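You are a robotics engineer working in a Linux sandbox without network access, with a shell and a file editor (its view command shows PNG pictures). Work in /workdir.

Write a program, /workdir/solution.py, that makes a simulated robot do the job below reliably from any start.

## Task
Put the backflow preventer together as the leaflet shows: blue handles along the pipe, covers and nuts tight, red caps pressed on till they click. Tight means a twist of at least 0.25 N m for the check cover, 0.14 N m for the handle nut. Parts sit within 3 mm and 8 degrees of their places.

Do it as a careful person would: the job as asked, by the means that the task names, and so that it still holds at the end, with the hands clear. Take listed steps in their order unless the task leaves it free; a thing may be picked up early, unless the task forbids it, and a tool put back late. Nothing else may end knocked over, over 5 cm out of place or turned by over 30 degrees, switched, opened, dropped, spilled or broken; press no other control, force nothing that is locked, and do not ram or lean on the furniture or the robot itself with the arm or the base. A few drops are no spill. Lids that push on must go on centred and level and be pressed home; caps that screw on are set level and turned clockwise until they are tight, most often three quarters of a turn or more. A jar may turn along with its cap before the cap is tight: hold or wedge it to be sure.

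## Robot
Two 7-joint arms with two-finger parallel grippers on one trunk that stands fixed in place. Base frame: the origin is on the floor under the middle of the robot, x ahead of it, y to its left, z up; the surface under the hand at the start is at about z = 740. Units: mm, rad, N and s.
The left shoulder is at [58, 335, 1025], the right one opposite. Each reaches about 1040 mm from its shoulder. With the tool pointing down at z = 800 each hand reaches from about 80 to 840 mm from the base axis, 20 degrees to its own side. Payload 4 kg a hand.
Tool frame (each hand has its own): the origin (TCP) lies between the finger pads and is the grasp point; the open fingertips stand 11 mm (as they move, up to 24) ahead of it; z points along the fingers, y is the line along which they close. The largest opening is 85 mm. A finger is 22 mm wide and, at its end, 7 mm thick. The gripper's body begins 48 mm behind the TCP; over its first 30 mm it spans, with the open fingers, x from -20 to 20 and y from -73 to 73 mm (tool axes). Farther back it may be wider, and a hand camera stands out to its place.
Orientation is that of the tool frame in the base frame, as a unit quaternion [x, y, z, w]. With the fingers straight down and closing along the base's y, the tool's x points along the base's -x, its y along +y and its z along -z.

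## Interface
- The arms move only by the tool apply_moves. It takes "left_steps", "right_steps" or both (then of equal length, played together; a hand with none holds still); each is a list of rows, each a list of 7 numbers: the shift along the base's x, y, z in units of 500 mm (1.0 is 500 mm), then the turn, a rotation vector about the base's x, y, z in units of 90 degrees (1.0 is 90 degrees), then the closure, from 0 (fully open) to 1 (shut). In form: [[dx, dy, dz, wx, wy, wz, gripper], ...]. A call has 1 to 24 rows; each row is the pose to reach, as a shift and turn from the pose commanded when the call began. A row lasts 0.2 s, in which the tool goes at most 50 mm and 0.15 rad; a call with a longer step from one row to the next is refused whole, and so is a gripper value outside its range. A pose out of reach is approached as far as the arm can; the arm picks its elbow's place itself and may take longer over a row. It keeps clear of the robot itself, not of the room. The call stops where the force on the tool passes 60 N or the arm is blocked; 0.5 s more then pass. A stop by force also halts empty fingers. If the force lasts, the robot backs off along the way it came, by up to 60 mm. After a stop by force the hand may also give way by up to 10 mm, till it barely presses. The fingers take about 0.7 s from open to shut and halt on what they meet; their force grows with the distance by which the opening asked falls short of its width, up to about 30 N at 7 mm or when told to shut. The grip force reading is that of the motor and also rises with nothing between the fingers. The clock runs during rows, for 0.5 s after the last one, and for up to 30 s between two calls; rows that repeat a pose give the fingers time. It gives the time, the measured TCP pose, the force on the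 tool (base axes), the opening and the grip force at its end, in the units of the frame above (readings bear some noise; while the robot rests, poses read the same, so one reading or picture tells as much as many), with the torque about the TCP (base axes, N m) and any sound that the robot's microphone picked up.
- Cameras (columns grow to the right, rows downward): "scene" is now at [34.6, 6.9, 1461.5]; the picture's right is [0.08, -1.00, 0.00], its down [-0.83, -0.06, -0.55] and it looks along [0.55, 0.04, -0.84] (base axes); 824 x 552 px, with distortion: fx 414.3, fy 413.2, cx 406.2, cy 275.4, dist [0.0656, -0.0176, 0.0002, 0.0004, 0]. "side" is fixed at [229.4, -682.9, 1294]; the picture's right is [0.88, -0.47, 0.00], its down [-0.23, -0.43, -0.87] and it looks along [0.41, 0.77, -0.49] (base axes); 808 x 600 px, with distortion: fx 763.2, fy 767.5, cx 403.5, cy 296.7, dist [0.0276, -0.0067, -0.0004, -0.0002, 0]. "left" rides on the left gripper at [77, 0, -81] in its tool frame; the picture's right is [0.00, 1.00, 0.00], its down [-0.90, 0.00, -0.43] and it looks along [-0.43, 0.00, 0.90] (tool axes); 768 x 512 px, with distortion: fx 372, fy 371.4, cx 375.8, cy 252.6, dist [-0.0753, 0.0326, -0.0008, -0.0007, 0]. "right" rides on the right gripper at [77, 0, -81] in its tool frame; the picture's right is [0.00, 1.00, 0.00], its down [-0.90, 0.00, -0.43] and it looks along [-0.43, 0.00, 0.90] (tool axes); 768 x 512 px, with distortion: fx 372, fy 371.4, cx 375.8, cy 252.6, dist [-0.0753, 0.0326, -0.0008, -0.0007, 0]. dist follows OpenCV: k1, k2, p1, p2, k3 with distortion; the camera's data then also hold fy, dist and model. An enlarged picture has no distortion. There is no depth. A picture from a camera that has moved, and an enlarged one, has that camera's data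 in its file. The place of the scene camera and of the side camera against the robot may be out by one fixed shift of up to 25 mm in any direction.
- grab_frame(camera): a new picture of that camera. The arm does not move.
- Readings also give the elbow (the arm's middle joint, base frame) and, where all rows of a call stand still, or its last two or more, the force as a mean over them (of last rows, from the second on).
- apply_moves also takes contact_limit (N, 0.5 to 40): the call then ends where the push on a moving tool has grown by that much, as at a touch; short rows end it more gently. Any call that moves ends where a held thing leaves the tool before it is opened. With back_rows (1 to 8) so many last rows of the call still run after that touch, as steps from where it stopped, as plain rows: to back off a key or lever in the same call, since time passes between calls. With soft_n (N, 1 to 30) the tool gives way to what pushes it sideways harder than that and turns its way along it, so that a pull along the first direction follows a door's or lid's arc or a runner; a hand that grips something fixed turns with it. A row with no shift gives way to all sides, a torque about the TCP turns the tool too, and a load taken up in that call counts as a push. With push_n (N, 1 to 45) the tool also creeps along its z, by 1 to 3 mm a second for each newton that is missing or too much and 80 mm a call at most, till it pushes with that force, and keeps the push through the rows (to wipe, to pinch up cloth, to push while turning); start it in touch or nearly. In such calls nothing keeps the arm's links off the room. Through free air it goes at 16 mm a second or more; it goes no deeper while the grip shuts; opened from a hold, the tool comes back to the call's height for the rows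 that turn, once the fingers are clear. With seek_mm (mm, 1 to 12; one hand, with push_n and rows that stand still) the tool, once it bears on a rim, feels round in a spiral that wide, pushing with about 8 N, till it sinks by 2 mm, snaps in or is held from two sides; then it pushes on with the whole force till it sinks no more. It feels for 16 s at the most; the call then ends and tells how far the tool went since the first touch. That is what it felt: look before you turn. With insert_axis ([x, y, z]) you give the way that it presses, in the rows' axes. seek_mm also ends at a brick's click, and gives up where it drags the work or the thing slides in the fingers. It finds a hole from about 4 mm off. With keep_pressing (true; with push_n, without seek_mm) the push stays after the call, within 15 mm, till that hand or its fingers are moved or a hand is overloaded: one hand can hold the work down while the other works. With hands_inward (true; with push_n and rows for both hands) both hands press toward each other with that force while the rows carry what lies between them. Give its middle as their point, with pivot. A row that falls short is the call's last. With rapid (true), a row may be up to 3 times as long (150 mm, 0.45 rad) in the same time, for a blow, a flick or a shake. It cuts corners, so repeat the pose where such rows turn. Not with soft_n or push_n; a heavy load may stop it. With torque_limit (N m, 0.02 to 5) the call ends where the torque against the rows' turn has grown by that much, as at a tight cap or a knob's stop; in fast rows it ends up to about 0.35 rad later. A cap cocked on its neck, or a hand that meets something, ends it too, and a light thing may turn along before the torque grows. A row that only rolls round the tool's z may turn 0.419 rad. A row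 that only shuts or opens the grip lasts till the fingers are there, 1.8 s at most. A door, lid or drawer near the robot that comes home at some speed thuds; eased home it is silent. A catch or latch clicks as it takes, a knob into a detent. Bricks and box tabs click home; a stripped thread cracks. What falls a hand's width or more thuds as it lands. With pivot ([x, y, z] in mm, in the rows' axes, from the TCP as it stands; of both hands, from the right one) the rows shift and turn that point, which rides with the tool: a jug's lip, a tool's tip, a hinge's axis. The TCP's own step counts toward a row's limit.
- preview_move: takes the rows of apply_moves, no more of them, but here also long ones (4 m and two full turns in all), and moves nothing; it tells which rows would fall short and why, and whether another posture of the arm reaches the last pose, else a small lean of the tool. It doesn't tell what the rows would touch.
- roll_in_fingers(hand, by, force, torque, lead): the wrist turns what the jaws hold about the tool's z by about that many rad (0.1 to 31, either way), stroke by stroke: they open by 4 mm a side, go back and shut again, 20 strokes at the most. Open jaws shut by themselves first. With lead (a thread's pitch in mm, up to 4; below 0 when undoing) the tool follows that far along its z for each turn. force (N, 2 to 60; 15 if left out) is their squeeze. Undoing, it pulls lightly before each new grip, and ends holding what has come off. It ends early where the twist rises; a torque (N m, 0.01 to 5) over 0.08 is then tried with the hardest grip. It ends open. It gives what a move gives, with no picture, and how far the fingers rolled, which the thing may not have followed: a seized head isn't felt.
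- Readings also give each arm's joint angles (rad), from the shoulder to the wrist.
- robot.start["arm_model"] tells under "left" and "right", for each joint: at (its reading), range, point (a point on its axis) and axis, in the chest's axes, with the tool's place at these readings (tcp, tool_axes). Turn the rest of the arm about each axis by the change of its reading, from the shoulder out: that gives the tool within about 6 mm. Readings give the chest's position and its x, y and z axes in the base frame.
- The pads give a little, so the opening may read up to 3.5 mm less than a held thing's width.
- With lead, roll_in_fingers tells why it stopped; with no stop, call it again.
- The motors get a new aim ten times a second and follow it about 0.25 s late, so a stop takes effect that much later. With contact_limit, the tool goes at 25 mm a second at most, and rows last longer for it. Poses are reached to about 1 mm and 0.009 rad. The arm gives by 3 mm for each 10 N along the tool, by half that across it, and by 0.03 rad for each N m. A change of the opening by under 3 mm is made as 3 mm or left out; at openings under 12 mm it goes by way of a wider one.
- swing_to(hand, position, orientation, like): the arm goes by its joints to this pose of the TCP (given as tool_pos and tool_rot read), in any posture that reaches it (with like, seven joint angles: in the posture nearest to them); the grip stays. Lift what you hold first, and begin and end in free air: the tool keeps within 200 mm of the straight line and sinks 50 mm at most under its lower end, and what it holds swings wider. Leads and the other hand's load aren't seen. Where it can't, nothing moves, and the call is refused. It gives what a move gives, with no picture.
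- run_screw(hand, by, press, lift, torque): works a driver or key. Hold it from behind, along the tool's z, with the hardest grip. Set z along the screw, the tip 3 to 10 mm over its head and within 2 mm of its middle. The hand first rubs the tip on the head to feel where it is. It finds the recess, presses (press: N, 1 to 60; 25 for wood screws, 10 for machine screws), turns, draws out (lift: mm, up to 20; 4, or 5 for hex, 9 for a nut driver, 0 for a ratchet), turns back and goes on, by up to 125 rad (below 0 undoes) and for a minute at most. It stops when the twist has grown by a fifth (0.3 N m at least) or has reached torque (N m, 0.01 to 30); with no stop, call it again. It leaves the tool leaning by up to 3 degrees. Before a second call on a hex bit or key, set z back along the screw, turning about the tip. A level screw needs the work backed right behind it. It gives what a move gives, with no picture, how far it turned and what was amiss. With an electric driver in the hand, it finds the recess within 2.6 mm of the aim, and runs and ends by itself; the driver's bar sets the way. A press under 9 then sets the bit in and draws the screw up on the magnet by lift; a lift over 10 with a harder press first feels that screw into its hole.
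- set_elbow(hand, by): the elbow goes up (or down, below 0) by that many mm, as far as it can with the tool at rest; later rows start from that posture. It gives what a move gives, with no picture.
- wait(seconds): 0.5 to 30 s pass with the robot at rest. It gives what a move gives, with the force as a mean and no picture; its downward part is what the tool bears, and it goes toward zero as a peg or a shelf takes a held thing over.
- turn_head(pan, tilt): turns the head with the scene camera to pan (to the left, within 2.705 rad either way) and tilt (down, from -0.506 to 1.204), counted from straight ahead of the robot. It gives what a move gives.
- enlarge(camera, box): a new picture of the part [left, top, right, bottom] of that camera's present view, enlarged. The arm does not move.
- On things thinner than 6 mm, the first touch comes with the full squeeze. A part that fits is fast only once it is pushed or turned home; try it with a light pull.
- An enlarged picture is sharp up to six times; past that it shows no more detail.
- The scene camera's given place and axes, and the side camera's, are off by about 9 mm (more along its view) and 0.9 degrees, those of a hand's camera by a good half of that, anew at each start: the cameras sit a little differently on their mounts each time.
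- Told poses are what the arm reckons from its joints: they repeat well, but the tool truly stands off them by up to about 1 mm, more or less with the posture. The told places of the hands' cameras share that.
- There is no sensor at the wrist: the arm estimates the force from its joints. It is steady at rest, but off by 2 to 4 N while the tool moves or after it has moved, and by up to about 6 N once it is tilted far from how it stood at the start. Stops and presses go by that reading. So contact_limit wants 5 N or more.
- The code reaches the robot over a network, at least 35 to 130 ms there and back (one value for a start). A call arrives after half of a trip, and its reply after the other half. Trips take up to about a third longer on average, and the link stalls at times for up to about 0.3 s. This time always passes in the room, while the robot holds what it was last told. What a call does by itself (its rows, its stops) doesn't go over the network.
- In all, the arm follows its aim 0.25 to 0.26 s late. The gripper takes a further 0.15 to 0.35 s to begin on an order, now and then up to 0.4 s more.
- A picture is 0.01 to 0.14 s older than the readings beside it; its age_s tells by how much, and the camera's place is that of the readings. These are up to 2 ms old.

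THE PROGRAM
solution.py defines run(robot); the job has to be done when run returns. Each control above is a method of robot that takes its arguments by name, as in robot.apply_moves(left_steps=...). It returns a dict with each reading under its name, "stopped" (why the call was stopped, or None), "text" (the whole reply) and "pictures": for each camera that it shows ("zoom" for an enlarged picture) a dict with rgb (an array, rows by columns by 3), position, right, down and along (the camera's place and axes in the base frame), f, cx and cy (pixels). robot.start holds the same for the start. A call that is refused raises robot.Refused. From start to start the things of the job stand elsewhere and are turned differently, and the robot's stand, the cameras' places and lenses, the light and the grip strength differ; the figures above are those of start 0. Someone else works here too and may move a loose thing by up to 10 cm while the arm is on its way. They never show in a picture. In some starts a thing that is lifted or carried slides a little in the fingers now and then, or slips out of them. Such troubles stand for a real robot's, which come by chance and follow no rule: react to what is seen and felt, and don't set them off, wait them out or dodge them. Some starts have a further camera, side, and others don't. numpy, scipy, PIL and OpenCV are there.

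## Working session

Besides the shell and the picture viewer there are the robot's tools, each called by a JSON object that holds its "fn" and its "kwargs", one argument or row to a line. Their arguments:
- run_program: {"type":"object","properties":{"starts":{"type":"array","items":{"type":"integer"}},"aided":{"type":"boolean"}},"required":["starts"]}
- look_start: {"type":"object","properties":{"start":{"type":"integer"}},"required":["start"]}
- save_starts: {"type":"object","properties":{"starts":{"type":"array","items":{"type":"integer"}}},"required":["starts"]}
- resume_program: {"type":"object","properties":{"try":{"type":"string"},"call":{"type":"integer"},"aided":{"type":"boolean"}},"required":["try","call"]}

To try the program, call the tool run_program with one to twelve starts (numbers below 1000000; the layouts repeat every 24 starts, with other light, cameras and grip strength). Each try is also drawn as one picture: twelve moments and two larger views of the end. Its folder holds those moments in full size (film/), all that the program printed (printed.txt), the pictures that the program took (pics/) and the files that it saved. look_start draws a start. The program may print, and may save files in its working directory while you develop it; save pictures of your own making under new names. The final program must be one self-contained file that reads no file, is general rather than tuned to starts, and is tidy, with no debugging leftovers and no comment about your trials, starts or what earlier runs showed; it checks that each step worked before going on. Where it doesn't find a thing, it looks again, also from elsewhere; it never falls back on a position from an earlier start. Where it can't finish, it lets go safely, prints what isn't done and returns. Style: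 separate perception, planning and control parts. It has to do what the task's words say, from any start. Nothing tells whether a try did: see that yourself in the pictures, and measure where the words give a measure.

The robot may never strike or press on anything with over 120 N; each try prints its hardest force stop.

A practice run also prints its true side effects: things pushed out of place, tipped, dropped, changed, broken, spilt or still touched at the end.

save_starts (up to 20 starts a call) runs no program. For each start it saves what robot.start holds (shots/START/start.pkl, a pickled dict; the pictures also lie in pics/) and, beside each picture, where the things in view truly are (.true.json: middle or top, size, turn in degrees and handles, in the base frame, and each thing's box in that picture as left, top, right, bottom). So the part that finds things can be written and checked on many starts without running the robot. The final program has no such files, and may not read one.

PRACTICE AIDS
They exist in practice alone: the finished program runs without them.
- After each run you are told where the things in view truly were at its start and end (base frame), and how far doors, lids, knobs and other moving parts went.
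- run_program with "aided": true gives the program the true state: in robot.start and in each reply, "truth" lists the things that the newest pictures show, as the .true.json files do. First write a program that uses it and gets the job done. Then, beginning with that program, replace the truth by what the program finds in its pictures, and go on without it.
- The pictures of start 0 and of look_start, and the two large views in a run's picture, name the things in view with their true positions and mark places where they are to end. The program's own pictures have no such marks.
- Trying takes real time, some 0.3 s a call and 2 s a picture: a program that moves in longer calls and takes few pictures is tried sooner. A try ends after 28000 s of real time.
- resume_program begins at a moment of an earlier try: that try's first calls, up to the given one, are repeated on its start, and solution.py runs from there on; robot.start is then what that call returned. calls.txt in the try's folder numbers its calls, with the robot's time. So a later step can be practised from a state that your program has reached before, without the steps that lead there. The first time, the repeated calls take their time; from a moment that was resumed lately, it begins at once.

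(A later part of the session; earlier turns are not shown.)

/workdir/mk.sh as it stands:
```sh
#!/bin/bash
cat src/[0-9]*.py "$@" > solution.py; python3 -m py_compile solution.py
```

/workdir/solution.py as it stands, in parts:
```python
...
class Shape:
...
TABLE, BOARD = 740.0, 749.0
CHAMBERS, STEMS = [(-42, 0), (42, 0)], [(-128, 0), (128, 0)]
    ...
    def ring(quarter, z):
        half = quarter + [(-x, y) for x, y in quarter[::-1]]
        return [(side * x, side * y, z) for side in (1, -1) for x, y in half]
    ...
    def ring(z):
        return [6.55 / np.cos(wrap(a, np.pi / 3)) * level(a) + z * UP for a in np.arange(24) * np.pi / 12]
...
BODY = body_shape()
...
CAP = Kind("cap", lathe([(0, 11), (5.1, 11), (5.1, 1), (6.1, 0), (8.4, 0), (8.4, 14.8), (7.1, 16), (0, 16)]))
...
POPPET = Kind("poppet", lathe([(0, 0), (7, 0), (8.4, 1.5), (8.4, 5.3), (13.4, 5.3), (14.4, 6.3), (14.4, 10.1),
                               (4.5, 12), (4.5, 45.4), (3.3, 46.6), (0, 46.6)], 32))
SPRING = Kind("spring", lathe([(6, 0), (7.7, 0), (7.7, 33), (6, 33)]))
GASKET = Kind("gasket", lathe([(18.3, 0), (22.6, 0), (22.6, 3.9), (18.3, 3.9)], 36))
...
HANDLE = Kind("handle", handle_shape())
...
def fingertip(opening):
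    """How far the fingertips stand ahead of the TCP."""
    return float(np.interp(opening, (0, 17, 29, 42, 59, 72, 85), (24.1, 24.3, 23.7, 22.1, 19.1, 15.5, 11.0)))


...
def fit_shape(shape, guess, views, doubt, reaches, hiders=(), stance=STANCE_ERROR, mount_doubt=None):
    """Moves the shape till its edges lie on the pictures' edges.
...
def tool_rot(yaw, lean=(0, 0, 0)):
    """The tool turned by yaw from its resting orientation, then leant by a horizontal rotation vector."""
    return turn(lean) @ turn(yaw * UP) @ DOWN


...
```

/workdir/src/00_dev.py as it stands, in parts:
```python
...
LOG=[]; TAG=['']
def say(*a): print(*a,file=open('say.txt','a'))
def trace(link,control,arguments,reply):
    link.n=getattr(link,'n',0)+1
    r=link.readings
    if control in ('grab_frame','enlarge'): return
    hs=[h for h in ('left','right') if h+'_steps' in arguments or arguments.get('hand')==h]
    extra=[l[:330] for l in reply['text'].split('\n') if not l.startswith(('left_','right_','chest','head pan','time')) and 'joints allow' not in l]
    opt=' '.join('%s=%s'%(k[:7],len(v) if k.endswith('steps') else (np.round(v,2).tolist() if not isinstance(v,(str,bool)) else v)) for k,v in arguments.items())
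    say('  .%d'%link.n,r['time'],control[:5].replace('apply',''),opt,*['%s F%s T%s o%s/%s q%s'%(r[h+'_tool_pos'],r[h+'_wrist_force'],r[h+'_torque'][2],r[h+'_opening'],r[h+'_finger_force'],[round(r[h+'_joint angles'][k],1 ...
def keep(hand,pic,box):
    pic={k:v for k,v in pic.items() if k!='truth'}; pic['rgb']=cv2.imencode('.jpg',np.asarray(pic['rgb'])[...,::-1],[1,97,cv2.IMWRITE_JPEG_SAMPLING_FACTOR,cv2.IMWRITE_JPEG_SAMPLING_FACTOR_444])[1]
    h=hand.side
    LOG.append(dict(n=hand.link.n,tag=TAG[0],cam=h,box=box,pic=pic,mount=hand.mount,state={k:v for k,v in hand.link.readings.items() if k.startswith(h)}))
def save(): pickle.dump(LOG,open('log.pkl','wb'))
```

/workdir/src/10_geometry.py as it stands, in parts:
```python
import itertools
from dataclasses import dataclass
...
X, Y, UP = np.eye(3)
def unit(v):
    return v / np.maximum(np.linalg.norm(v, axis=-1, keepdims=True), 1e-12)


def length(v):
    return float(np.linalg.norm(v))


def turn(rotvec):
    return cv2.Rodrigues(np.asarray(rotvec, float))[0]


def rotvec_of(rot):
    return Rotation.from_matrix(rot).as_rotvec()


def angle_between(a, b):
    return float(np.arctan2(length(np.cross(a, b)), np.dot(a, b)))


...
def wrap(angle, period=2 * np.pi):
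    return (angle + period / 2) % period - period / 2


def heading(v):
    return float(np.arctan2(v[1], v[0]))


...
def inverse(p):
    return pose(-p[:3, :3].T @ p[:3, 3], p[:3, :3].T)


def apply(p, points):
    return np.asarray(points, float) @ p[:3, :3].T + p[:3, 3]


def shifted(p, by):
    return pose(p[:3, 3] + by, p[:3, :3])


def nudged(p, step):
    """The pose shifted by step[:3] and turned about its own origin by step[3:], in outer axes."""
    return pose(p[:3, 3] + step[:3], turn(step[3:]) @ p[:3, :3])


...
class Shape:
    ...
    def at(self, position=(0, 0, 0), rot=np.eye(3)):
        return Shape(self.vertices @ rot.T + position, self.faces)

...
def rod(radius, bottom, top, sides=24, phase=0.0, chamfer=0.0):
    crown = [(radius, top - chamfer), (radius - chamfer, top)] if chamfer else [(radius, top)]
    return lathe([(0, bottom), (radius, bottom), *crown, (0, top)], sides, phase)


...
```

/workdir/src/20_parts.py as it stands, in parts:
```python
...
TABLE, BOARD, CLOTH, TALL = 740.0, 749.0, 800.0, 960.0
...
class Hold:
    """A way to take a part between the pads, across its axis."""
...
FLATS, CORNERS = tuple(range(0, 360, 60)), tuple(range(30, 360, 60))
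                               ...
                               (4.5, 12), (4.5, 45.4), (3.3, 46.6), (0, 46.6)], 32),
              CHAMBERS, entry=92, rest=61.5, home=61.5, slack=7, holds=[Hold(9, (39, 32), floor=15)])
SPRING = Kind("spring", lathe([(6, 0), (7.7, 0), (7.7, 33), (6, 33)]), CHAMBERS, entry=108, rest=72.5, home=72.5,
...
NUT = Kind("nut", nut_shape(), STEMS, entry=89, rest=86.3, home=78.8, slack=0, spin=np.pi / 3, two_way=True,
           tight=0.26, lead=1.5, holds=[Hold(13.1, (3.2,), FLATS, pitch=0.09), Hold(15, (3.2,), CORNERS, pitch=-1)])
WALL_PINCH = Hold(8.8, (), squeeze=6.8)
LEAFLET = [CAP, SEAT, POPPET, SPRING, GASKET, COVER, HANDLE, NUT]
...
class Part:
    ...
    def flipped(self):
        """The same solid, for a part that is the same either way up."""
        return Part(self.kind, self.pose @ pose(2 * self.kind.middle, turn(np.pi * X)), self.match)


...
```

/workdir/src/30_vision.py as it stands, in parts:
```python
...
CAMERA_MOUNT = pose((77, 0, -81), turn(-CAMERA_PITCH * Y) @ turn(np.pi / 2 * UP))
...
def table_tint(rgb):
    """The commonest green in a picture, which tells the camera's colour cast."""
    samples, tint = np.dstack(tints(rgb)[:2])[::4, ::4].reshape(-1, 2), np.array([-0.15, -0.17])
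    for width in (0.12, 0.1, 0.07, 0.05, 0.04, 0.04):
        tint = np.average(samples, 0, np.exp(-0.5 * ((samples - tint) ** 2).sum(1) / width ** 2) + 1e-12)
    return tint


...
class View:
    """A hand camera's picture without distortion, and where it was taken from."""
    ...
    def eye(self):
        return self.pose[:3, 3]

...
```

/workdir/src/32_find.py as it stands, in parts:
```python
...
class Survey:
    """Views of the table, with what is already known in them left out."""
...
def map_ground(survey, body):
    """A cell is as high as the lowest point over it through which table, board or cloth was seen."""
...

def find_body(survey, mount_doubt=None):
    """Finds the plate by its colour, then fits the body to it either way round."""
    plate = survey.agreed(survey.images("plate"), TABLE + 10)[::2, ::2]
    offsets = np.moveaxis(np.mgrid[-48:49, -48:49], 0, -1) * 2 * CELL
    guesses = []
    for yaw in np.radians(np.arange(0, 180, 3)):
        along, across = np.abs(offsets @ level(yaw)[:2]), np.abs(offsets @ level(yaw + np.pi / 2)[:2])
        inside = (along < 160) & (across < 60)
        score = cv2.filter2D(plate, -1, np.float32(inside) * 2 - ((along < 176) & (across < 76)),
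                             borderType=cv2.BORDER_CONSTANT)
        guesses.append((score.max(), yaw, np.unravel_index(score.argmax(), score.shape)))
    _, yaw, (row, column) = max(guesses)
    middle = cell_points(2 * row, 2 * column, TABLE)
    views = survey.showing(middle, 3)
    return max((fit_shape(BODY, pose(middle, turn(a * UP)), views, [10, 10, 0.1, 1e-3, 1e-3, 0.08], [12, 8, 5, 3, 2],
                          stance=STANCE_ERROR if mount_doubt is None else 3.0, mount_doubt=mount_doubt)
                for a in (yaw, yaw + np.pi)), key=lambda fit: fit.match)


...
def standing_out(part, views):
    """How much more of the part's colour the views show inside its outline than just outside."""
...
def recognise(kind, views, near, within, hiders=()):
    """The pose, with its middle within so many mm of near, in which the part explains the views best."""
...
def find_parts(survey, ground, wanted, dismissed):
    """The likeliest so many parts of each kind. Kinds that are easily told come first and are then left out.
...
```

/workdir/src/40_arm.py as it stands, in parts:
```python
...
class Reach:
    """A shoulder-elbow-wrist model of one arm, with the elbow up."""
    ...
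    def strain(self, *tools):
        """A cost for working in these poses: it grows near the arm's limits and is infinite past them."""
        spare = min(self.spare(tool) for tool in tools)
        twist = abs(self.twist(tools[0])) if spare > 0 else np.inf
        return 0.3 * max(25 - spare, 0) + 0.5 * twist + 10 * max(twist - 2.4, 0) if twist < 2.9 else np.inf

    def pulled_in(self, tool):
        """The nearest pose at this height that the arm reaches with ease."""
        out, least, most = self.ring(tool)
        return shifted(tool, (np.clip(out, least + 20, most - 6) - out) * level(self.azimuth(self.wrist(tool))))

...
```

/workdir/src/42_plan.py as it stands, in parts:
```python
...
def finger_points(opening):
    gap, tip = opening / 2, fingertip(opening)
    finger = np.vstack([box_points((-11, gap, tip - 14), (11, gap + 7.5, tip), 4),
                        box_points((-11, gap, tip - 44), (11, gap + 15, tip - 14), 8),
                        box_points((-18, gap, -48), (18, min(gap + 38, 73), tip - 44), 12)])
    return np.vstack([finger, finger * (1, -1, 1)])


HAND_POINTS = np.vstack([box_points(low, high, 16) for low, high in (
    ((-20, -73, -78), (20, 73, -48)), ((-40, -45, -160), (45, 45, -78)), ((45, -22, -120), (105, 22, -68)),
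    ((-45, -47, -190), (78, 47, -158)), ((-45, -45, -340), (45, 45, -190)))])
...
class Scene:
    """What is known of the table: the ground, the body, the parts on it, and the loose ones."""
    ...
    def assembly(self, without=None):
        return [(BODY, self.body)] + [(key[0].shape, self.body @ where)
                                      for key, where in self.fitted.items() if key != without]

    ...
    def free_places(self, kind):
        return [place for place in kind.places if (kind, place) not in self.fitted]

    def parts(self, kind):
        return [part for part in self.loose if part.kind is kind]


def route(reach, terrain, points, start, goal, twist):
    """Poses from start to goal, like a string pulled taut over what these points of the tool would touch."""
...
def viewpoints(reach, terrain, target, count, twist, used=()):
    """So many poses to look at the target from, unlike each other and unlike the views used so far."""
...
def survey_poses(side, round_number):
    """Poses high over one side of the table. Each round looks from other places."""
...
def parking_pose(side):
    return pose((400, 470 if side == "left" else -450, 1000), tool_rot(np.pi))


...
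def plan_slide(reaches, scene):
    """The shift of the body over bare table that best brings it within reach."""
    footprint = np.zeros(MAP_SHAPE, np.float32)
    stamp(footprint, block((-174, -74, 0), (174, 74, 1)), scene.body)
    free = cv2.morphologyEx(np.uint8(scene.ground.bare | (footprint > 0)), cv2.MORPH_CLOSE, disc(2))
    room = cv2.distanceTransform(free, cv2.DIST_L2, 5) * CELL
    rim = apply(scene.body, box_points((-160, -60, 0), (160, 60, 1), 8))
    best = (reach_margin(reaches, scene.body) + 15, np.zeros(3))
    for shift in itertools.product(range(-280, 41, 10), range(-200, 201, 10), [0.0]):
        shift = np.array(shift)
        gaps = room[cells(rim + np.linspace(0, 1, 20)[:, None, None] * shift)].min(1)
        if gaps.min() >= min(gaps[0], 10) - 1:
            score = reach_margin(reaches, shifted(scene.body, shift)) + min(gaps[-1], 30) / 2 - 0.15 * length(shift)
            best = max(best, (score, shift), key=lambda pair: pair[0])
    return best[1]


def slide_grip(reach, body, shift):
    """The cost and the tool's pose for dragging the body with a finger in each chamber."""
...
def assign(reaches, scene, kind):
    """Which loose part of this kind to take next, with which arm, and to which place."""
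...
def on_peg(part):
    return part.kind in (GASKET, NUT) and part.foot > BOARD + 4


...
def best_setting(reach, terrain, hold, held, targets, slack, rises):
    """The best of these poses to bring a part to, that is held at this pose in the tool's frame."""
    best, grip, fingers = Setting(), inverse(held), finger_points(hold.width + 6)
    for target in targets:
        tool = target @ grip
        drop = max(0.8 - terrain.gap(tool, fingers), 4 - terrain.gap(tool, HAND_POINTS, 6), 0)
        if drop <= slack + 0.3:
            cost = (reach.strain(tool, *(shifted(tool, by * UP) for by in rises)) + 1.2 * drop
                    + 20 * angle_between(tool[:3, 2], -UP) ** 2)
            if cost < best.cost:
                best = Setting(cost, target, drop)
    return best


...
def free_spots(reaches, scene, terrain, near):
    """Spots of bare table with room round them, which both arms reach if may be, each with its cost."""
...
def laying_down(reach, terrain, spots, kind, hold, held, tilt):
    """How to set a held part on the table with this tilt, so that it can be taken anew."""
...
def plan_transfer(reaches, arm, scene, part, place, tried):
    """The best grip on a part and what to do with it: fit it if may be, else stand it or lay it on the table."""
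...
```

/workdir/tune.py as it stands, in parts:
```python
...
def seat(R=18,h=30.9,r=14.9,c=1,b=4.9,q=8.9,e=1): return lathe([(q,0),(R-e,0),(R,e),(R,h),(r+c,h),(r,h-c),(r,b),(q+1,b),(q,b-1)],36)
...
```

```bash
cd /workdir && python3 - <<'E'
s=open('src/20_parts.py').read()
s=s.replace("holds=[Hold(9, (39, 32), floor=15)])","holds=[Hold(9, (39, 31), floor=15, pitch=1.6)])")
s=s.replace("holds=[Hold(13.1, (3.2,), FLATS, pitch=0.09), Hold(15, (3.2,), CORNERS, pitch=-1)])","holds=[Hold(13.1, (3.2,), FLATS, floor=1, pitch=0.09),\n                                        Hold(13.1, (3.2,), FLATS, pitch=-1), Hold(15, (3.2,), CORNERS, pitch=-1)])")
open('src/20_parts.py','w').write(s)
s=open('src/42_plan.py').read()
s=s.replace("scene.body) + 15, np.zeros(3))","scene.body) + 35, np.zeros(3))")
s=s.replace('''finger_points(hold.width + 6)
    for target''','''finger_points(hold.width + 6)
    if hold is WALL_PINCH:
        fingers = fingers[np.hypot(*apply(grip, fingers)[:, :2].T) > 21]
    for target''')
open('src/42_plan.py','w').write(s)
s=open('src/00_dev.py').read()
s=s.replace("mount=hand.mount,","mount=hand.mount,tint=hand.tint,")
s=s.replace("def say(*a): print(*a,file=open('say.txt','a'))","def say(*a): print(*a,file=open('say.txt','a'))\ndef note(**k): LOG[-1].setdefault('fits',[]).append(k)\nimport numpy as np\nnp.set_printoptions(precision=2, suppress=True, linewidth=200)")
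s=s.replace("extra=[l[:330] for l","extra=[l[:330].replace('the force on the tool changed by as much as was asked; the commanded pose now lies on the row\\'s line, as far along as the tool got','TOUCH') for l")
open('src/00_dev.py','w').write(s)
E
cat > src/60_hand.py <<'E'


# ======================================================================================
# Control: one hand
# ======================================================================================

class Setback(Exception):
    """A step did not go as planned; it may be tried again."""


class Missing(Setback):
    """A thing is not where it was thought to be."""


class Link:
    """The robot's controls, with its latest readings and the sounds that it has heard."""

    def __init__(self, robot):
        self.robot, self.readings, self.sounds = robot, robot.start, []

    def call(self, control, **arguments):
        try:
            reply = getattr(self.robot, control)(**arguments)
        except self.robot.Refused as refusal:
            raise Setback(f"{control} was refused: {refusal}") from refusal
        if "left_tool_pos" in reply:
            self.readings = reply
        self.sounds += [line for line in reply["text"].splitlines() if line.startswith("heard")]
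        trace(self, control, arguments, reply)  #DEV
        return reply


class Hand:
    """Moves one arm and its gripper, and keeps track of the pose last commanded and of what it holds."""

    def __init__(self, link, side):
        self.link, self.side = link, side
        start = link.robot.start
        self.reach = Reach(start["arm_model"][side], np.array(start["chest position"]))
        self.posture = self.reading("joint angles")
        self.aim, self.asked = self.pose, min(self.opening, 85.0)
        self.mount, self.lens = CAMERA_MOUNT, start["pictures"][side]
        self.tint = table_tint(self.lens["rgb"])
        self.load, self.hold = None, None       # the part held, with its pose in the tool's frame, and how

    def reading(self, name):
        return np.array(self.link.readings[f"{self.side}_{name}"], float)

    @property
    def pose(self):
        return pose(self.reading("tool_pos"), Rotation.from_quat(self.reading("tool_rot")).as_matrix())

    @property
    def opening(self):
        return float(self.reading("opening"))

    @property
    def twist(self):
        return self.reach.roll_sign * self.reading("joint angles")[6]

    @property
    def pinching(self):
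        """Whether something keeps the fingers from closing as far as they were asked to."""
        return self.opening > self.asked + 1.0

    @property
    def points(self):
        """Points on the hand and its load, in the tool's frame."""
        load = [apply(self.load.pose, self.load.kind.shape.vertices)] if self.load else []
        return np.vstack([HAND_POINTS, finger_points(round(self.opening)), finger_points(round(self.asked)), *load])

    def play(self, poses, **options):
        """Runs through the poses, in as few calls as may be. Tells why it stopped short, if it did."""
        while poses:
            rows = [np.r_[(p[:3, 3] - self.aim[:3, 3]) / 500,
                          rotvec_of(p[:3, :3] @ self.aim[:3, :3].T) / (np.pi / 2), 1 - self.asked / 85]
                    for p in poses[:24]]
            count = next((k + 1 for k, row in enumerate(rows) if length(row[3:6]) > 1.7), len(rows))
            reply = self.link.call("apply_moves", **options,
                                   **{f"{self.side}_steps": [row.tolist() for row in rows[:count]]})
            why = reply["stopped"] or ("a pose was out of reach" if "out of reach" in reply["text"] else None)
            if why and "held thing left" in why and self.pinching:
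                count = 1 + int(np.argmin([length(p[:3, 3] - self.pose[:3, 3]) + 100 * length(p[:3, :3] - self.pose[:3, :3])
                                           for p in poses[:count]]))
                self.aim, poses = self.pose, poses[count:]
                poses = self.reach.way(self.aim, poses[0], self.twist, 40, 0.125) + poses[1:] if poses else []
            elif why or "push_n" in options:
                self.aim = self.pose
                return why
            else:
                self.aim, poses = poses[count - 1], poses[count:]
        return None

    def line(self, *goals, step=42.0):
        """The rows' poses for going through the goals in straight lines."""
        poses, twist = [self.aim], self.twist
        for goal in goals:
            way = self.reach.way(poses[-1], goal, twist, step, 0.13)
            for p in way:
                twist += wrap(self.reach.twist(p) - twist)
            poses += way
        return poses[1:]

    def move(self, *goals, step=42.0):
        """Moves through the goals and comes to rest at the last."""
        why = self.play(self.line(*goals, step=step) + [goals[-1]] * 2)
        if not why and length(self.pose[:3, 3] - self.aim[:3, 3]) > 1.2:
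            self.aim = self.pose
            why = self.play(self.line(goals[-1], step=10) + [goals[-1]] * 2)
        if why:
            raise Setback(why)
        self.aim = nudged(self.aim, 0.3 * np.r_[self.pose[:3, 3] - self.aim[:3, 3],
                                                rotvec_of(self.pose[:3, :3] @ self.aim[:3, :3].T)])

    def adjust(self, goal):
        """A short move that brings the measured pose, not the commanded one, to the goal."""
        self.move(goal @ inverse(self.pose) @ self.aim, step=8)

    def feel(self, by, limit=6.0, step=2.0):
        """Moves by this shift till something is touched. Gives the distance left."""
        count, goal = int(np.clip(np.ceil(length(by) / step), 1, 22)), self.pose[:3, 3] + by
        why = self.play([shifted(self.aim, by * min(k / count, 1)) for k in range(1, count + 2)], contact_limit=limit)
        if why and "out of reach" in why:
            raise Setback(why)
        return max(float((goal - self.pose[:3, 3]) @ unit(by)), 0.0) if why else 0.0

    def push(self, force, **options):
        """Presses straight down for a moment."""
        self.play([self.aim] * 6, push_n=force, insert_axis=[0, 0, -1], **options)

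    def grip(self, opening):
        self.asked = float(np.clip(opening, 0, 85))
        self.play([self.aim] * 2)

    def use(self, control, **arguments):
        """Calls one of the robot's own routines for this hand, and gives its report."""
        reply = self.link.call(control, hand=self.side, **arguments)
        self.aim = self.pose
        return reply["text"]

    def picture(self, box=None):
        """A view through the hand's camera: the whole of it, or this box of pixels enlarged."""
        if box is None:
            picture = self.link.call("grab_frame", camera=self.side)["pictures"][self.side]
        else:
            picture = self.link.call("enlarge", camera=self.side, box=[int(v) for v in box])["pictures"]["zoom"]
        keep(self, picture, box)  #DEV
        return View(picture, self.pose, self.mount, self.tint, self.opening)

    def close_up(self, point, span):
        """An enlarged view, span mm high, round this point."""
        local = apply(inverse(self.pose @ self.mount), point)
        size = np.array(np.shape(self.lens["rgb"])[1::-1])
        half = size / size[1] * np.clip(round(span * self.lens["f"] / local[2] / 4) * 2, size[1] // 12, size[1] // 2)
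        middle = np.clip(np.round(local[:2] / local[2] * self.lens["f"] + (self.lens["cx"], self.lens["cy"])),
                         half, size - half)
        return self.picture([*(middle - half), *(middle + half)])
E
grep -h "heard\|held thing" runs/*/say.txt | sed 's/.*q\[[^]]*\]//' | sort | uniq -c | sort -rn | head -12 | cut -c1-260
```

```text
     16  stopped in row 4 (right hand): the held thing left the tool; the commanded pose is now the measured one
      8  stopped in row 5 (right hand): the held thing left the tool; the commanded pose is now the measured one
      8  stopped in row 3 (right hand): the held thing left the tool; the commanded pose is now the measured one
      4 SETBACK stopped in row 4 (right hand): the held thing left the tool; the commanded pose is now the measured one
      4  stopped in row 2 (right hand): the held thing left the tool; the commanded pose is now the measured one
      2 SETBACK stopped in row 3 (right hand): the held thing left the tool; the commanded pose is now the measured one
      2 <run_path>.Setback: stopped in row 3 (right hand): the held thing left the tool; the commanded pose is now the measured one
      2  stopped in row 8 (right hand): the held thing left the tool; the commanded pose is now the measured one
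      1 SETBACK stopped in row 6 (right hand): the held thing left the tool; the commanded pose is now the measured one
      1 SETBACK stopped in row 5 (right hand): the held thing left the tool; the commanded pose is now the measured one
      1 SETBACK stopped in row 20 (right hand): the held thing left the tool; the commanded pose is now the measured one
      1 SETBACK stopped in row 2 (right hand): the held thing left the tool; the commanded pose is now the measured one
```

```bash
cd /workdir && python3 - <<'E'
s=open('src/32_find.py').read()
s=s.replace('''def find_body(survey, mount_doubt=None):
    """Finds the plate by its colour, then fits the body to it either way round."""''','''def find_body(survey, shape=BODY, mount_doubt=None):
    """Finds the plate by its colour, then fits the body's shape to it either way round."""''')
s=s.replace("max((fit_shape(BODY, pose(middle","max((fit_shape(shape, pose(middle")
open('src/32_find.py','w').write(s)
E
cat > src/34_measure.py <<'E'


# ======================================================================================
# Perception: measuring things from close by
# ======================================================================================

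MOUNT_DOUBT = [4, 4, 8, 0.01, 0.01, 0.01]


def fit_mount(views, body, hiders=()):
    """From wide and enlarged views in turn: the body's fit and the camera's seat on the hand."""
    for these, doubt, reaches in ((views[::2], [15, 15, 2, 0.003, 0.003, 0.1], [20, 14, 9, 5, 3, 2]),
                                  (views, [5, 5, 2, 0.002, 0.002, 0.1], [4, 2, 1, 0.6, 0.4])):
        fit = fit_shape(BODY, body, these, doubt, reaches, hiders, mount_doubt=MOUNT_DOUBT)
        body, mount = fit.pose, views[0].mount @ nudged(np.eye(4), np.array(fit.mount_error))
        for view in views:
            view.mount = mount
    return fit, mount


def refit(part, views, hiders=(), shift=1.5):
    """The part fitted anew. One that stands straight is kept so, and one sunk in a surface is put back on it."""
    lean = 0.05 if part.tilt > 0.02 else 1e-3
    fit = fit_shape(part.kind.shape, part.pose, views, [shift, shift, shift, lean, lean, 0.05], [2, 1, 0.6, 0.4], hiders)
    found = Part(part.kind, fit.pose, fit.match)
    for surface in (TABLE, BOARD):
        if 0.7 < surface - found.foot < 5:
            fit = fit_shape(part.kind.shape, shifted(found.pose, (surface - found.foot) * UP), views,
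                            [shift, shift, 0.01, lean / 5, lean / 5, 0.05], [2, 1, 0.6, 0.4], hiders)
            return Part(part.kind, fit.pose, fit.match)
    return found


def convincing(part):
    """Whether a fit is good enough to act on. The spring's coils follow its tube only roughly."""
    return part.match > (0.27 if part.kind is SPRING else 0.36)


def fit_load(load, hold, view, play=1.0):
    """A held part's pose in the tool's frame. The pads centre it; it may have slid or pivoted between them."""
    axes, guess = view.tool[:3, :3].T, view.tool @ load.pose
    lever = guess[:3, 3] - apply(view.tool, (fingertip(hold.width) - 4) * UP)
    shifts, turns = ((1.5, 1.5, 1.5), (0.06,) * 3) if hold is WALL_PINCH else ((play, 0.3, play), (0.01, 0.03 * play, 0.02))
    moves = np.array([np.r_[size * axis, 0, 0, 0] for size, axis in zip(shifts, axes)]
                     + [size * np.r_[np.cross(axis, lever), axis] for size, axis in zip(turns, axes)])
    fit = fit_shape(load.kind.shape, guess, [view], moves.T @ moves, np.geomspace(2.5 * play, 0.3, 5), stance=0)
    return Part(load.kind, inverse(view.tool) @ fit.pose, fit.match)


def fit_at_place(kind, where, views, hiders):
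    """The best fit of a part that should be at about this pose, turned anyhow if it is screwed on."""
    spins = np.radians([0, 15, 30, 45] if kind.tight else [0])
    fit = max((fit_shape(kind.shape, where @ pose(rot=turn(spin * UP)), views, [0.6, 0.6, 2.5, 0.03, 0.03, 0.12],
                         [2.5, 1.5, 0.8, 0.4], hiders) for spin in spins), key=lambda fit: fit.match)
    return Part(kind, fit.pose, fit.match)


def sits_home(part, body, place):
    local = Part(part.kind, inverse(body) @ part.pose)
    local = local.flipped() if part.kind.two_way and local.tilt > np.pi / 2 else local
    askew = abs(wrap(heading(local.pose[:3, 0]), np.pi)) if part.kind is HANDLE else 0
    return (convincing(part) and length(local.pose[:2, 3] - place) < 2.5 and max(local.tilt, askew) < 0.125
            and abs(local.pose[2, 3] - part.kind.home) < (4 if part.kind is SPRING else 2.5))
E
cat > src/62_look.py <<'E'


# ======================================================================================
# Control: getting about and looking
# ======================================================================================

class Lookout:
    """Moves the hands over the table, one at a time, and keeps the scene up to date from their cameras."""

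    def __init__(self, robot):
        self.link, self.scene, self.surveys = Link(robot), Scene(), 0
        self.hands = [Hand(self.link, side) for side in ("left", "right")]
        self.reaches = [hand.reach for hand in self.hands]

    def go(self, hand, goal):
        hand.move(*route(hand.reach, self.scene.terrain(), hand.points, hand.aim, goal, hand.twist))

    def park(self, hand):
        rest = parking_pose(hand.side)
        if length(hand.aim[:3, 3] - rest[:3, 3]) > 20:
            try:
                self.go(hand, rest)
            except Setback:
                self.unwind(hand)

    def unwind(self, hand):
        """Brings an arm that has run into its limits back to its parking pose and its first posture."""
        rest = parking_pose(hand.side)
        hand.play(hand.line(shifted(hand.aim, max(960 - hand.aim[2, 3], 0) * UP)))
        hand.use("swing_to", position=rest[:3, 3].tolist(), like=[*hand.posture[:6], 0.0],
                 orientation=Rotation.from_matrix(rest[:3, :3]).as_quat().tolist())

    def travel(self, hand, goal):
        self.park(self.hands[hand is self.hands[0]])
        self.go(hand, goal)

    def survey(self):
        """Looks over the whole table, finds the body and maps the ground. Gives the views."""
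        TAG[0] = "survey"  #DEV
        scene, views, first = self.scene, [], self.scene.ground is None
        for hand in self.hands:
            if not hand.load:
                hand.asked = 0.0
            for stop in survey_poses(hand.side, self.surveys):
                self.travel(hand, stop)
                views.append(hand.picture())
        self.surveys += 1
        shape = sum((kind.shape.at(where[:3, 3], where[:3, :3]) for (kind, _), where in scene.fitted.items()), BODY)
        fit = find_body(Survey(views), shape, MOUNT_DOUBT if any(hand.mount is CAMERA_MOUNT for hand in self.hands) else None)
        say("survey body", fit.pose[:3, 3], np.degrees(heading(fit.pose[:3, 0])), fit.match)  #DEV
        if fit.match < 0.4:
            raise Missing("the body was not found")
        scene.body = fit.pose
        scene.ground = map_ground(Survey(views, scene.assembly()), scene.body)
        return views

    def take_stock(self):
        """Finds the parts that are still to be fitted."""
        scene = self.scene
        survey = Survey(self.survey(), scene.assembly())
        wanted = {kind: len(scene.free_places(kind)) for kind in LEAFLET}
        scene.loose = find_parts(survey, scene.ground, wanted, scene.dismissed)
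        say("stock", *["%s%s t%.0f r%.2f;" % (p.kind.name, p.middle.round(), np.degrees(p.tilt), p.rating) for p in scene.loose])  #DEV
        note(ground=(scene.ground.heights.astype(np.int16), scene.ground.bare), body=scene.body, loose=[(p.kind.name, p.pose) for p in scene.loose])  #DEV

    def look_round(self, hand, target, count, span, used=(), wide=False):
        """Close-ups of a point from so many sides, each after a wide view if that is asked for."""
        views = []
        for stop in viewpoints(hand.reach, self.scene.terrain(), target, count, hand.twist, used):
            self.travel(hand, stop)
            views += [hand.picture()] * wide if wide else []
            views.append(hand.close_up(target, span))
        if not views:
            raise Setback("there is no place to look from")
        return views

    def calibrate(self, hand, count):
        """Learns how the hand's camera sits on its mount, by looking at the body from all round."""
        TAG[0] = "calibrate"  #DEV
        scene = self.scene
        views = self.look_round(hand, apply(scene.body, (0, 0, 60)), count, 130, wide=True)
        fit, mount = fit_mount(views, scene.body, scene.assembly()[1:])
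        say("calibrate", hand.side, fit.pose[:3, 3], np.degrees(rotvec_of(fit.pose[:3, :3])), "match %.2f" % fit.match, (inverse(CAMERA_MOUNT) @ mount)[:3, 3], np.degrees(rotvec_of((inverse(CAMERA_MOUNT) @ mount)[:3, :3])))  #DEV
        if fit.match < 0.35:
            raise Missing("the body is not where it was")
        scene.body, hand.mount = fit.pose, mount

    def inspect(self, hand, kind, near, hiders):
        """The part that close-ups show near a point, and those close-ups."""
        views = []
        for count in (2, 1):
            views += self.look_round(hand, near, count, 2 * kind.radius + 50, views)
            part = refit(recognise(kind, views, near, 13, hiders), views, hiders)
            say("inspect", kind.name, part.middle, "moved", part.middle - near, "foot %.1f tilt %.1f match %.2f out %.2f" % (part.foot, np.degrees(part.tilt), part.match, standing_out(part, views)))  #DEV
            note(what="inspect", kind=kind.name, pose=part.pose, views=len(views))  #DEV
            if part.match > 0.5 and part.tilt < 0.02:
                break
        return part, views

    def check_load(self, hand):
        """Measures how the part sits in the hand, and gives the picture."""
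        load = hand.load
        view = hand.close_up(apply(hand.pose, load.middle), 90)
        if not hand.pinching:
            raise Missing(f"the {load.kind.name} is not in the hand")
        if hand.hold.squeeze < 10:
            steady, slid = (fit_load(load, hand.hold, view, play) for play in (1, 4))
            found = slid if slid.match > steady.match + 0.06 else steady
            say("load", load.kind.name, "shift", found.pose[:3, 3] - load.pose[:3, 3], "turn", np.degrees(rotvec_of(found.pose[:3, :3] @ load.pose[:3, :3].T)), "match %.2f %.2f" % (steady.match, slid.match))  #DEV
            note(what="load", kind=load.kind.name, pose=hand.pose @ found.pose, guess=hand.pose @ load.pose)  #DEV
            if found.match > 0.25:
                hand.load = found
        return view

    def check_body(self, hand, views=()):
        """Measures where the body stands, from a new wide view and any others from the same place."""
        scene = self.scene
        hiders = scene.assembly()[1:] + ([(hand.load.kind.shape, hand.pose @ hand.load.pose)] if hand.load else [])
        fit = fit_shape(BODY, scene.body, [hand.picture(), *views], [2, 2, 1, 0.002, 0.002, 0.01],
                        [2, 1, 0.6, 0.4] if views else [5, 3, 1.5, 0.8], hiders, stance=0)
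        say("body", fit.pose[:3, 3] - scene.body[:3, 3], np.degrees(rotvec_of(fit.pose[:3, :3] @ scene.body[:3, :3].T)), "z %.2f match %.2f" % (fit.pose[2, 3], fit.match))  #DEV
        note(what="body", kind="body", pose=fit.pose)  #DEV
        if fit.match > 0.3:
            scene.body = pose(fit.pose[:3, 3], turn(heading(fit.pose[:3, 0]) * UP))
        return fit.match > 0.3

    def check_place(self, hand, kind, place, where):
        """The part as it is seen at its place: from where the hand is, and if in doubt from elsewhere too."""
        scene = self.scene
        hiders, where = scene.assembly(without=(kind, place)), scene.body @ where
        middle = apply(where, kind.middle)
        part = fit_at_place(kind, where, [hand.close_up(middle, 2 * kind.radius + 40)], hiders)
        report(part, scene.body, place)  #DEV
        if kind is GASKET or not sits_home(part, scene.body, place):
            found, views = self.inspect(hand, kind, middle, hiders)
            part = fit_at_place(kind, where, views, hiders)
            report(part, scene.body, place), report(found, scene.body, place)  #DEV
            if found.match > part.match + 0.05:
                part = found
        return part
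E
cat > src/64_handle.py <<'E'


# ======================================================================================
# Control: handling the body and the parts
# ======================================================================================

class Fitter(Lookout):
    """Takes parts and fits them, by sight and by feel."""

    def __init__(self, robot):
        super().__init__(robot)
        self.tried = []             # the tool's poses in grips that have failed

    def slide_body(self, hand, shift):
        """Drags the body over the table, with a finger in each of its chambers."""
        TAG[0] = "slide"  #DEV
        tool = slide_grip(hand.reach, self.scene.body, shift)[1]
        hand.asked = 72.0
        self.travel(hand, tool @ pose(-42 * UP))
        if not self.check_body(hand):
            raise Missing("the body is not where it was")
        tool = slide_grip(hand.reach, self.scene.body, shift)[1]
        if hand.feel(tool[:3, 3] - hand.pose[:3, 3], 8, 4) > 8:
            raise Setback("the fingers did not enter the chambers")
        hand.grip(0)
        held, way = inverse(hand.pose) @ self.scene.body, unit(shift)
        if hand.opening > 45:
            hand.play(hand.line(shifted(hand.aim, 5 * UP), shifted(hand.aim, 5 * UP + shift + 14 * way), step=2.5))
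            hand.play([shifted(hand.aim, -16 * way - 5 * UP)] * 3)
            body = hand.pose @ held
            self.scene.body = pose((*body[:2, 3], TABLE), turn(heading(body[:3, 0]) * UP))
        hand.grip(72)
        hand.move(hand.aim @ pose(-45 * UP))

    def pick(self, hand, part, grip, views):
        """Takes the part, after a last look at it from just above."""
        hand.asked = grip.opening
        self.travel(hand, grip.approach)
        view = hand.close_up(part.middle, 2 * part.kind.radius + 40)
        here = refit(grip.part, [view], shift=0.7)
        grip.part = refit(grip.part, [*views, view])
        say("last look match %.2f all %.2f" % (here.match, grip.part.match), grip.part.middle - part.middle)  #DEV
        note(what="last", kind=part.kind.name, pose=grip.part.pose)  #DEV
        if here.match < 0.5 * part.match:
            raise Setback(f"the {part.kind.name} has moved")
        self.tried.append(grip.pose)
        if grip.hold is WALL_PINCH:
            hand.adjust(shifted(grip.approach, 3 * UP))
            hand.feel(grip.pose[:3, 3] + 3 * UP - hand.pose[:3, 3], step=4)
            hand.feel(-6 * UP, 5, 0.7)
        else:
            hand.adjust(grip.approach)
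            if hand.feel(grip.pose[:3, 3] - hand.pose[:3, 3], step=3) > 2.5:
                raise Setback(f"the fingers met something beside the {part.kind.name}")
        hand.grip(grip.hold.width - grip.hold.squeeze)
        if not hand.pinching or hand.opening > grip.hold.width + 3:
            raise Setback(f"the fingers did not close on the {part.kind.name} as planned")
        off = (inverse(hand.pose) @ grip.pose)[:3, 3] * (1, grip.hold is WALL_PINCH, 1)
        hand.load, hand.hold = Part(part.kind, pose(off) @ inverse(grip.tool)), grip.hold
        self.scene.loose.remove(part)
        if on_peg(part):
            self.scene.pegs.append((rod(part.kind.radius - 2, -10, 4), pose(part.middle)))
        if hand.feel(25 * UP, 15, 3) > 5 and hand.pinching:
            raise Setback(f"the {part.kind.name} is stuck")
        self.check_load(hand)

    def lower(self, hand, by):
        """Lowers the load by so much, or till it touches. Gives the distance left."""
        left = hand.feel(-by * UP)
        if not hand.pinching:
            raise Missing(f"the {hand.load.kind.name} has slipped from the hand")
        return left

    def release(self, hand):
        """Opens the fingers and draws back. Gives the part as it was let go."""
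        part = Part(hand.load.kind, hand.pose @ hand.load.pose)
        hand.grip(hand.hold.width + 8)
        hand.load = None
        hand.move(hand.aim @ pose(-30 * UP), step=8)
        return part

    def lay_down(self, hand, setting=None):
        """Sets the load on the table; with no plan, on the best spot that there is for it."""
        scene, load = self.scene, hand.load
        TAG[0] = "lay " + load.kind.name  #DEV
        if setting is None:
            terrain = scene.terrain()
            spots = free_spots(self.reaches, scene, terrain, hand.pose[:3, 3])
            settings = (laying_down(hand.reach, terrain, spots, load.kind, hand.hold, load.pose, tilt)
                        for tilt in (0, np.pi / 2))
            setting = next((setting for setting in settings if setting.target is not None), None)
        if setting is None:
            raise Setback(f"there is no spot for the {load.kind.name}")
        self.travel(hand, shifted(setting.target, (setting.drop + 15) * UP) @ inverse(load.pose))
        self.lower(hand, 15.5)
        scene.loose.append(self.release(hand))

    def line_up(self, hand, target, height):
        """Brings the load right over its place at this height; target is its pose there in the body's frame."""
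        for _ in range(3):
            if not self.check_body(hand, [self.check_load(hand)]):
                raise Missing("the body is not where it was")
            part, tool = shifted(self.scene.body @ target, (height - target[2, 3]) * UP), hand.pose
            askew = angle_between(hand.load.pose[:3, 2], -UP)
            if askew > hand.hold.pitch + 0.03:
                raise Setback(f"the {hand.load.kind.name} has turned in the fingers")
            goal = part @ inverse(hand.load.pose)
            if hand.load.kind.tight:
                goal = pose(part[:3, 3] - hand.aim[:3, :3] @ hand.load.pose[:3, 3], hand.aim[:3, :3])
            say("correct", goal[:3, 3] - tool[:3, 3], np.degrees(rotvec_of(goal[:3, :3] @ tool[:3, :3].T)))  #DEV
            hand.adjust(goal)
            if length((goal - tool)[:3, 3]) < 2:
                return

    def insert(self, hand, setting):
        """Carries the load to its place and lowers it as far as it goes by a light push."""
        scene, kind = self.scene, hand.load.kind
        target, hover = inverse(scene.body) @ setting.target, kind.entry + 6

        def over(height):
            return shifted(scene.body @ target, (height - kind.rest) * UP) @ inverse(hand.load.pose)

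        def short():
            return (hand.pose @ hand.load.pose)[2, 3] - scene.body[2, 3] - kind.rest - setting.drop

        self.travel(hand, hand.reach.pulled_in(over(max(hover, 118))))
        if not self.check_body(hand):
            raise Missing("the body is not where it was")
        for attempt in range(3):
            hand.move(over(hover), step=15)
            self.line_up(hand, target, hover)
            self.lower(hand, short() + (1.5 if setting.drop == 0 else 0))
            say("lowered short %.2f" % short(), (inverse(scene.body) @ hand.pose @ hand.load.pose)[:2, 3] - setting.place)  #DEV
            if short() > 2 and kind is HANDLE and short() < 14:
                self.wiggle(hand)
            elif short() > 2 and attempt and kind not in (SPRING, GASKET):
                hand.push(9, seek_mm=3)
            if short() < 2 + 3 * (kind is GASKET):
                return target
        raise Setback(f"the {kind.name} does not go in")

    def wiggle(self, hand):
        """Turns the load to and fro under a light push, for a square hole to find its square."""
        pivot = hand.pose[:3, :3] @ hand.load.pose[:3, 3]
        turns = [0.04, 0.08, 0.12, 0.08, 0.04, 0, -0.04, -0.08, -0.12, -0.08, -0.04, 0, 0, 0]
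        hand.play([pose(hand.aim[:3, 3], turn(by * UP) @ hand.aim[:3, :3]) for by in turns],
                  push_n=6, insert_axis=[0, 0, -1], pivot=pivot.tolist())

    def stand_over(self, hand, place, height, opening, lines):
        """Brings the empty hand upright over a place, its fingertips at this height, closing along one of the lines."""
        scene, terrain = self.scene, self.scene.terrain()
        tools = [scene.body @ pose((*place, height + fingertip(opening)), tool_rot(line - np.pi / 2)) for line in lines]
        tool = min(tools, key=lambda tool: min(hand.reach.strain(tool), 1e3) + 3 * abs(hand.reach.twist(tool) - hand.twist))
        local = inverse(scene.body) @ tool
        hand.asked = opening
        self.travel(hand, tool)
        self.check_body(hand)
        hand.adjust(scene.body @ local)

    def click_cap(self, hand, place, heard):
        """Presses a cap with the closed fingertips, ever harder, till more sounds than those heard tell its click."""
        self.stand_over(hand, place, CAP.rest + 28, 0, np.radians(np.arange(0, 360, 15)))
        if hand.feel(-17 * UP, 5) == 0:
            raise Missing("the cap is not on its cock")
        for force in (20, 32, 45):
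            hand.push(force)
            say("cap top %.2f" % (hand.pose[2, 3] - fingertip(0) - self.scene.body[2, 3]), self.link.sounds[heard:])  #DEV
            if any("snap" in sound or "click" in sound for sound in self.link.sounds[heard:]):
                break
        hand.move(shifted(hand.aim, 30 * UP), step=10)

    def screw_down(self, hand, place):
        """Turns the load clockwise till it is tight. Gives how far the fingers rolled."""
        kind, rolled = hand.load.kind, 0.0
        hand.push(6)
        hand.load = None
        for _ in range(6):
            text = hand.use("roll_in_fingers", by=15.0, force=25, torque=kind.tight, lead=kind.lead)
            hand.asked = hand.opening
            rolled += sum(map(float, re.findall(r"fingers rolled: (-?[\d.]+)", text)))
            say("rolled %.1f tips %.2f" % (rolled, hand.pose[2, 3] - fingertip(hand.hold.width) - self.scene.body[2, 3]))  #DEV
            if "torque asked" in text or "on nothing" in text:
                break
        hand.move(shifted(hand.aim, 30 * UP), step=10)
        return rolled if "torque asked" in text else 0.0

    def work_gasket(self, hand, place, ring):
        """Centres a ring that hangs on its seat between the fingers, and presses it down round the seat."""
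        local = inverse(self.scene.body) @ ring.pose
        line = heading(local[:3, 3] - (*place, 0) + 20 * local[:3, 2] * -np.sign(local[2, 2]))
        for way in (line, line + np.pi / 2):
            self.stand_over(hand, place, 102, 60, [way, way + np.pi])
            hand.feel((84.5 - 102 + fingertip(45) - fingertip(60)) * UP, 5, 3)
            hand.grip(45)
            hand.grip(52)
            hand.move(self.scene.body @ pose((*place, 101 + fingertip(38.5)), self.scene.body[:3, :3].T @ hand.aim[:3, :3]), step=8)
            hand.grip(38.5)
            say("pressed gasket left %.2f" % hand.feel((86.5 - 101) * UP, 9))  #DEV
            hand.close_up(apply(self.scene.body, (*place, 88)), 85)  #DEV
            hand.move(shifted(hand.aim, 30 * UP), step=8)
E
cat > src/66_job.py <<'E'


# ======================================================================================
# Control: the job
# ======================================================================================

class Job(Fitter):
    """Goes through the leaflet's steps in order, and checks each part before it takes the next."""

    def __init__(self, robot):
        super().__init__(robot)
        self.stale = True           # whether the scene has to be surveyed anew

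    def get_ready(self):
        """Finds the body, draws it within reach, calibrates the cameras on it, and finds the parts."""
        scene = self.scene
        if any(hand.mount is CAMERA_MOUNT for hand in self.hands):
            self.survey()
        else:
            self.take_stock()
        chambers_open = len(scene.free_places(POPPET)) == len(CHAMBERS)
        shift = plan_slide(self.reaches, scene) if chambers_open else np.zeros(3)
        say("slide", shift)  #DEV
        if shift.any():
            hand = min(self.hands, key=lambda hand: slide_grip(hand.reach, scene.body, shift)[0])
            self.calibrate(hand, 3)
            self.slide_body(hand, shift)
        if shift.any() or not scene.loose:
            for hand in sorted(self.hands, key=lambda hand: -hand.aim[2, 3], reverse=True):
                self.calibrate(hand, 5)
            self.take_stock()
        self.stale = False

    def finish(self, hand, place, target):
        """Does what a part needs once it is lowered into its place, and checks that it sits there."""
        scene, kind, heard = self.scene, hand.load.kind, len(self.link.sounds)
        home = shifted(target, (kind.home - kind.rest) * UP)
        scene.fitted[kind, place] = home
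        try:
            done = self.screw_down(hand, place) > 6 if kind.tight else bool(self.release(hand))
            if kind is CAP:
                self.click_cap(hand, place, heard)
            hand.grip(60)
            part = self.check_place(hand, kind, place, home)
            for _ in range(3 if kind is GASKET else 0):
                if convincing(part) and not sits_home(part, scene.body, place):
                    self.work_gasket(hand, place, part)
                    part = self.check_place(hand, kind, place, home)
        finally:
            del scene.fitted[kind, place]
        if not convincing(part):
            raise Missing(f"the {kind.name} is not seen at its place")
        if not (done and sits_home(part, scene.body, place)):
            scene.loose.append(part)
            raise Setback(f"the {kind.name} does not sit right")
        scene.fitted[kind, place] = home if not kind.tight else inverse(scene.body) @ part.pose

    def advance(self, kind):
        """Takes one part of this kind to its place, or to a spot from which that can be done."""
        scene = self.scene
        if not scene.parts(kind):
            raise Missing(f"no {kind.name} was found")
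        seen, arm, place = assign(self.reaches, scene, kind)
        hand = self.hands[arm]
        TAG[0] = kind.name; say("=====", kind.name, hand.side, place, seen.middle, self.link.readings["time"])  #DEV
        hand.asked = 40.0
        part, views = self.inspect(hand, kind, seen.middle, scene.assembly())
        scene.loose.remove(seen)
        if not convincing(part):
            scene.dismissed.append(seen)
            raise Missing(f"the {kind.name} is not where it was seen")
        scene.loose.append(part)
        grip, setting = plan_transfer(self.reaches, arm, scene, part, place, self.tried)
        if grip is None:
            raise Setback(f"there is no way to take the {kind.name}")
        say("plan", grip.family[1:], "w", grip.hold.width, "cost %.1f lean %.0f" % (grip.cost, np.degrees(angle_between(grip.pose[:3, 2], -UP))), "->", setting.place or setting.target[:3, 3], "cost %.1f drop %.1f lean %.0f" % (setting.cost, setting.drop, np.degrees(angle_between((setting.target @ grip.tool)[:3, 2], -UP))))  #DEV
        self.pick(hand, part, grip, views)
        if setting.place:
            self.finish(hand, place, self.insert(hand, setting))
        else:
            self.lay_down(hand, setting)

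    def recover(self):
        """Leaves both hands empty and clear of everything."""
        for hand in self.hands:
            try:
                if hand.load and hand.pinching:
                    self.lay_down(hand)
                elif hand.aim[2, 3] < TALL - 60:
                    self.stale |= bool(hand.load)
                    hand.load = None
                    hand.grip(hand.opening + 8)
                    hand.move(hand.reach.pulled_in(hand.aim @ pose(-30 * UP)), step=8)
            except Setback as setback:
                print(f"While clearing the {hand.side} hand: {setback}")
                self.stale = True
                if not hand.load:
                    self.unwind(hand)
            if not hand.pinching:
                hand.load = None

    def do_step(self, kind):
        """Fits all parts of one kind. Tells whether that was done."""
        for _ in range(len(kind.places) + 10):
            if not self.scene.free_places(kind):
                break
            try:
                if any(hand.load for hand in self.hands):
                    self.recover()
                if self.stale:
                    self.get_ready()
                self.advance(kind)
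            except Setback as setback:
                print(f"Setback at the {kind.name}s: {setback}")
                say("SETBACK", kind.name, type(setback).__name__, setback)  #DEV
                self.stale |= isinstance(setback, Missing)
                self.recover()
        return not self.scene.free_places(kind)

    def run(self):
        for kind in LEAFLET:
            if kind.name in SKIP: continue  #DEV
            if not self.do_step(kind):
                if GO_ON: continue  #DEV
                break
        self.recover()
        for hand in self.hands:
            self.park(hand)
        left = [f"{len(self.scene.free_places(kind))} {kind.name}(s)" for kind in LEAFLET if self.scene.free_places(kind)]
        print("Not fitted: " + ", ".join(left) if left else "The backflow preventer is put together.")


def run(robot):
    Job(robot).run()
E
sed -i 's/^import itertools$/import itertools\nimport re/' src/10_geometry.py
cat >> src/00_dev.py <<'E'
SKIP=(); GO_ON=True
def report(part,body,place):
    l=inverse(body)@part.pose
    say('  at place',part.kind.name,l[:3,3]-[*place,part.kind.home],'tilt %.1f yaw %.0f match %.2f'%(np.degrees(angle_between(l[:3,2],UP)),np.degrees(heading(l[:3,0])),part.match),'HOME' if sits_home(part,body,place) else 'no')
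    note(what='place',kind=part.kind.name,pose=part.pose)
E
cat > devrun.py <<'E'
def run(robot):
    try: Job(robot).run()
    except Exception: import traceback; say(traceback.format_exc()); print("EXC")
    finally: save()
E
./mk.sh devrun.py; python3 -m pyflakes solution.py 2>/dev/null | head; wc -l solution.py
```

```text
1961 solution.py
```

```bash
cd /workdir && python3 - <<'E'
s=open('src/62_look.py').read()
s=s.replace('''            views += [hand.picture()] * wide if wide else []
''','''            if wide:
                views.append(hand.picture())
''')
open('src/62_look.py','w').write(s)
s=open('src/66_job.py').read()
s=s.replace("sorted(self.hands, key=lambda hand: -hand.aim[2, 3], reverse=True)","sorted(self.hands, key=lambda hand: hand.aim[2, 3])")
open('src/66_job.py','w').write(s)
E
./mk.sh devrun.py; (sleep 120; ps aux --sort=-%cpu | head -5 | cut -c1-200; free -m; ls runs | tail -3) > tmp/ps.txt 2>&1 &
```

```text
(no output)
```

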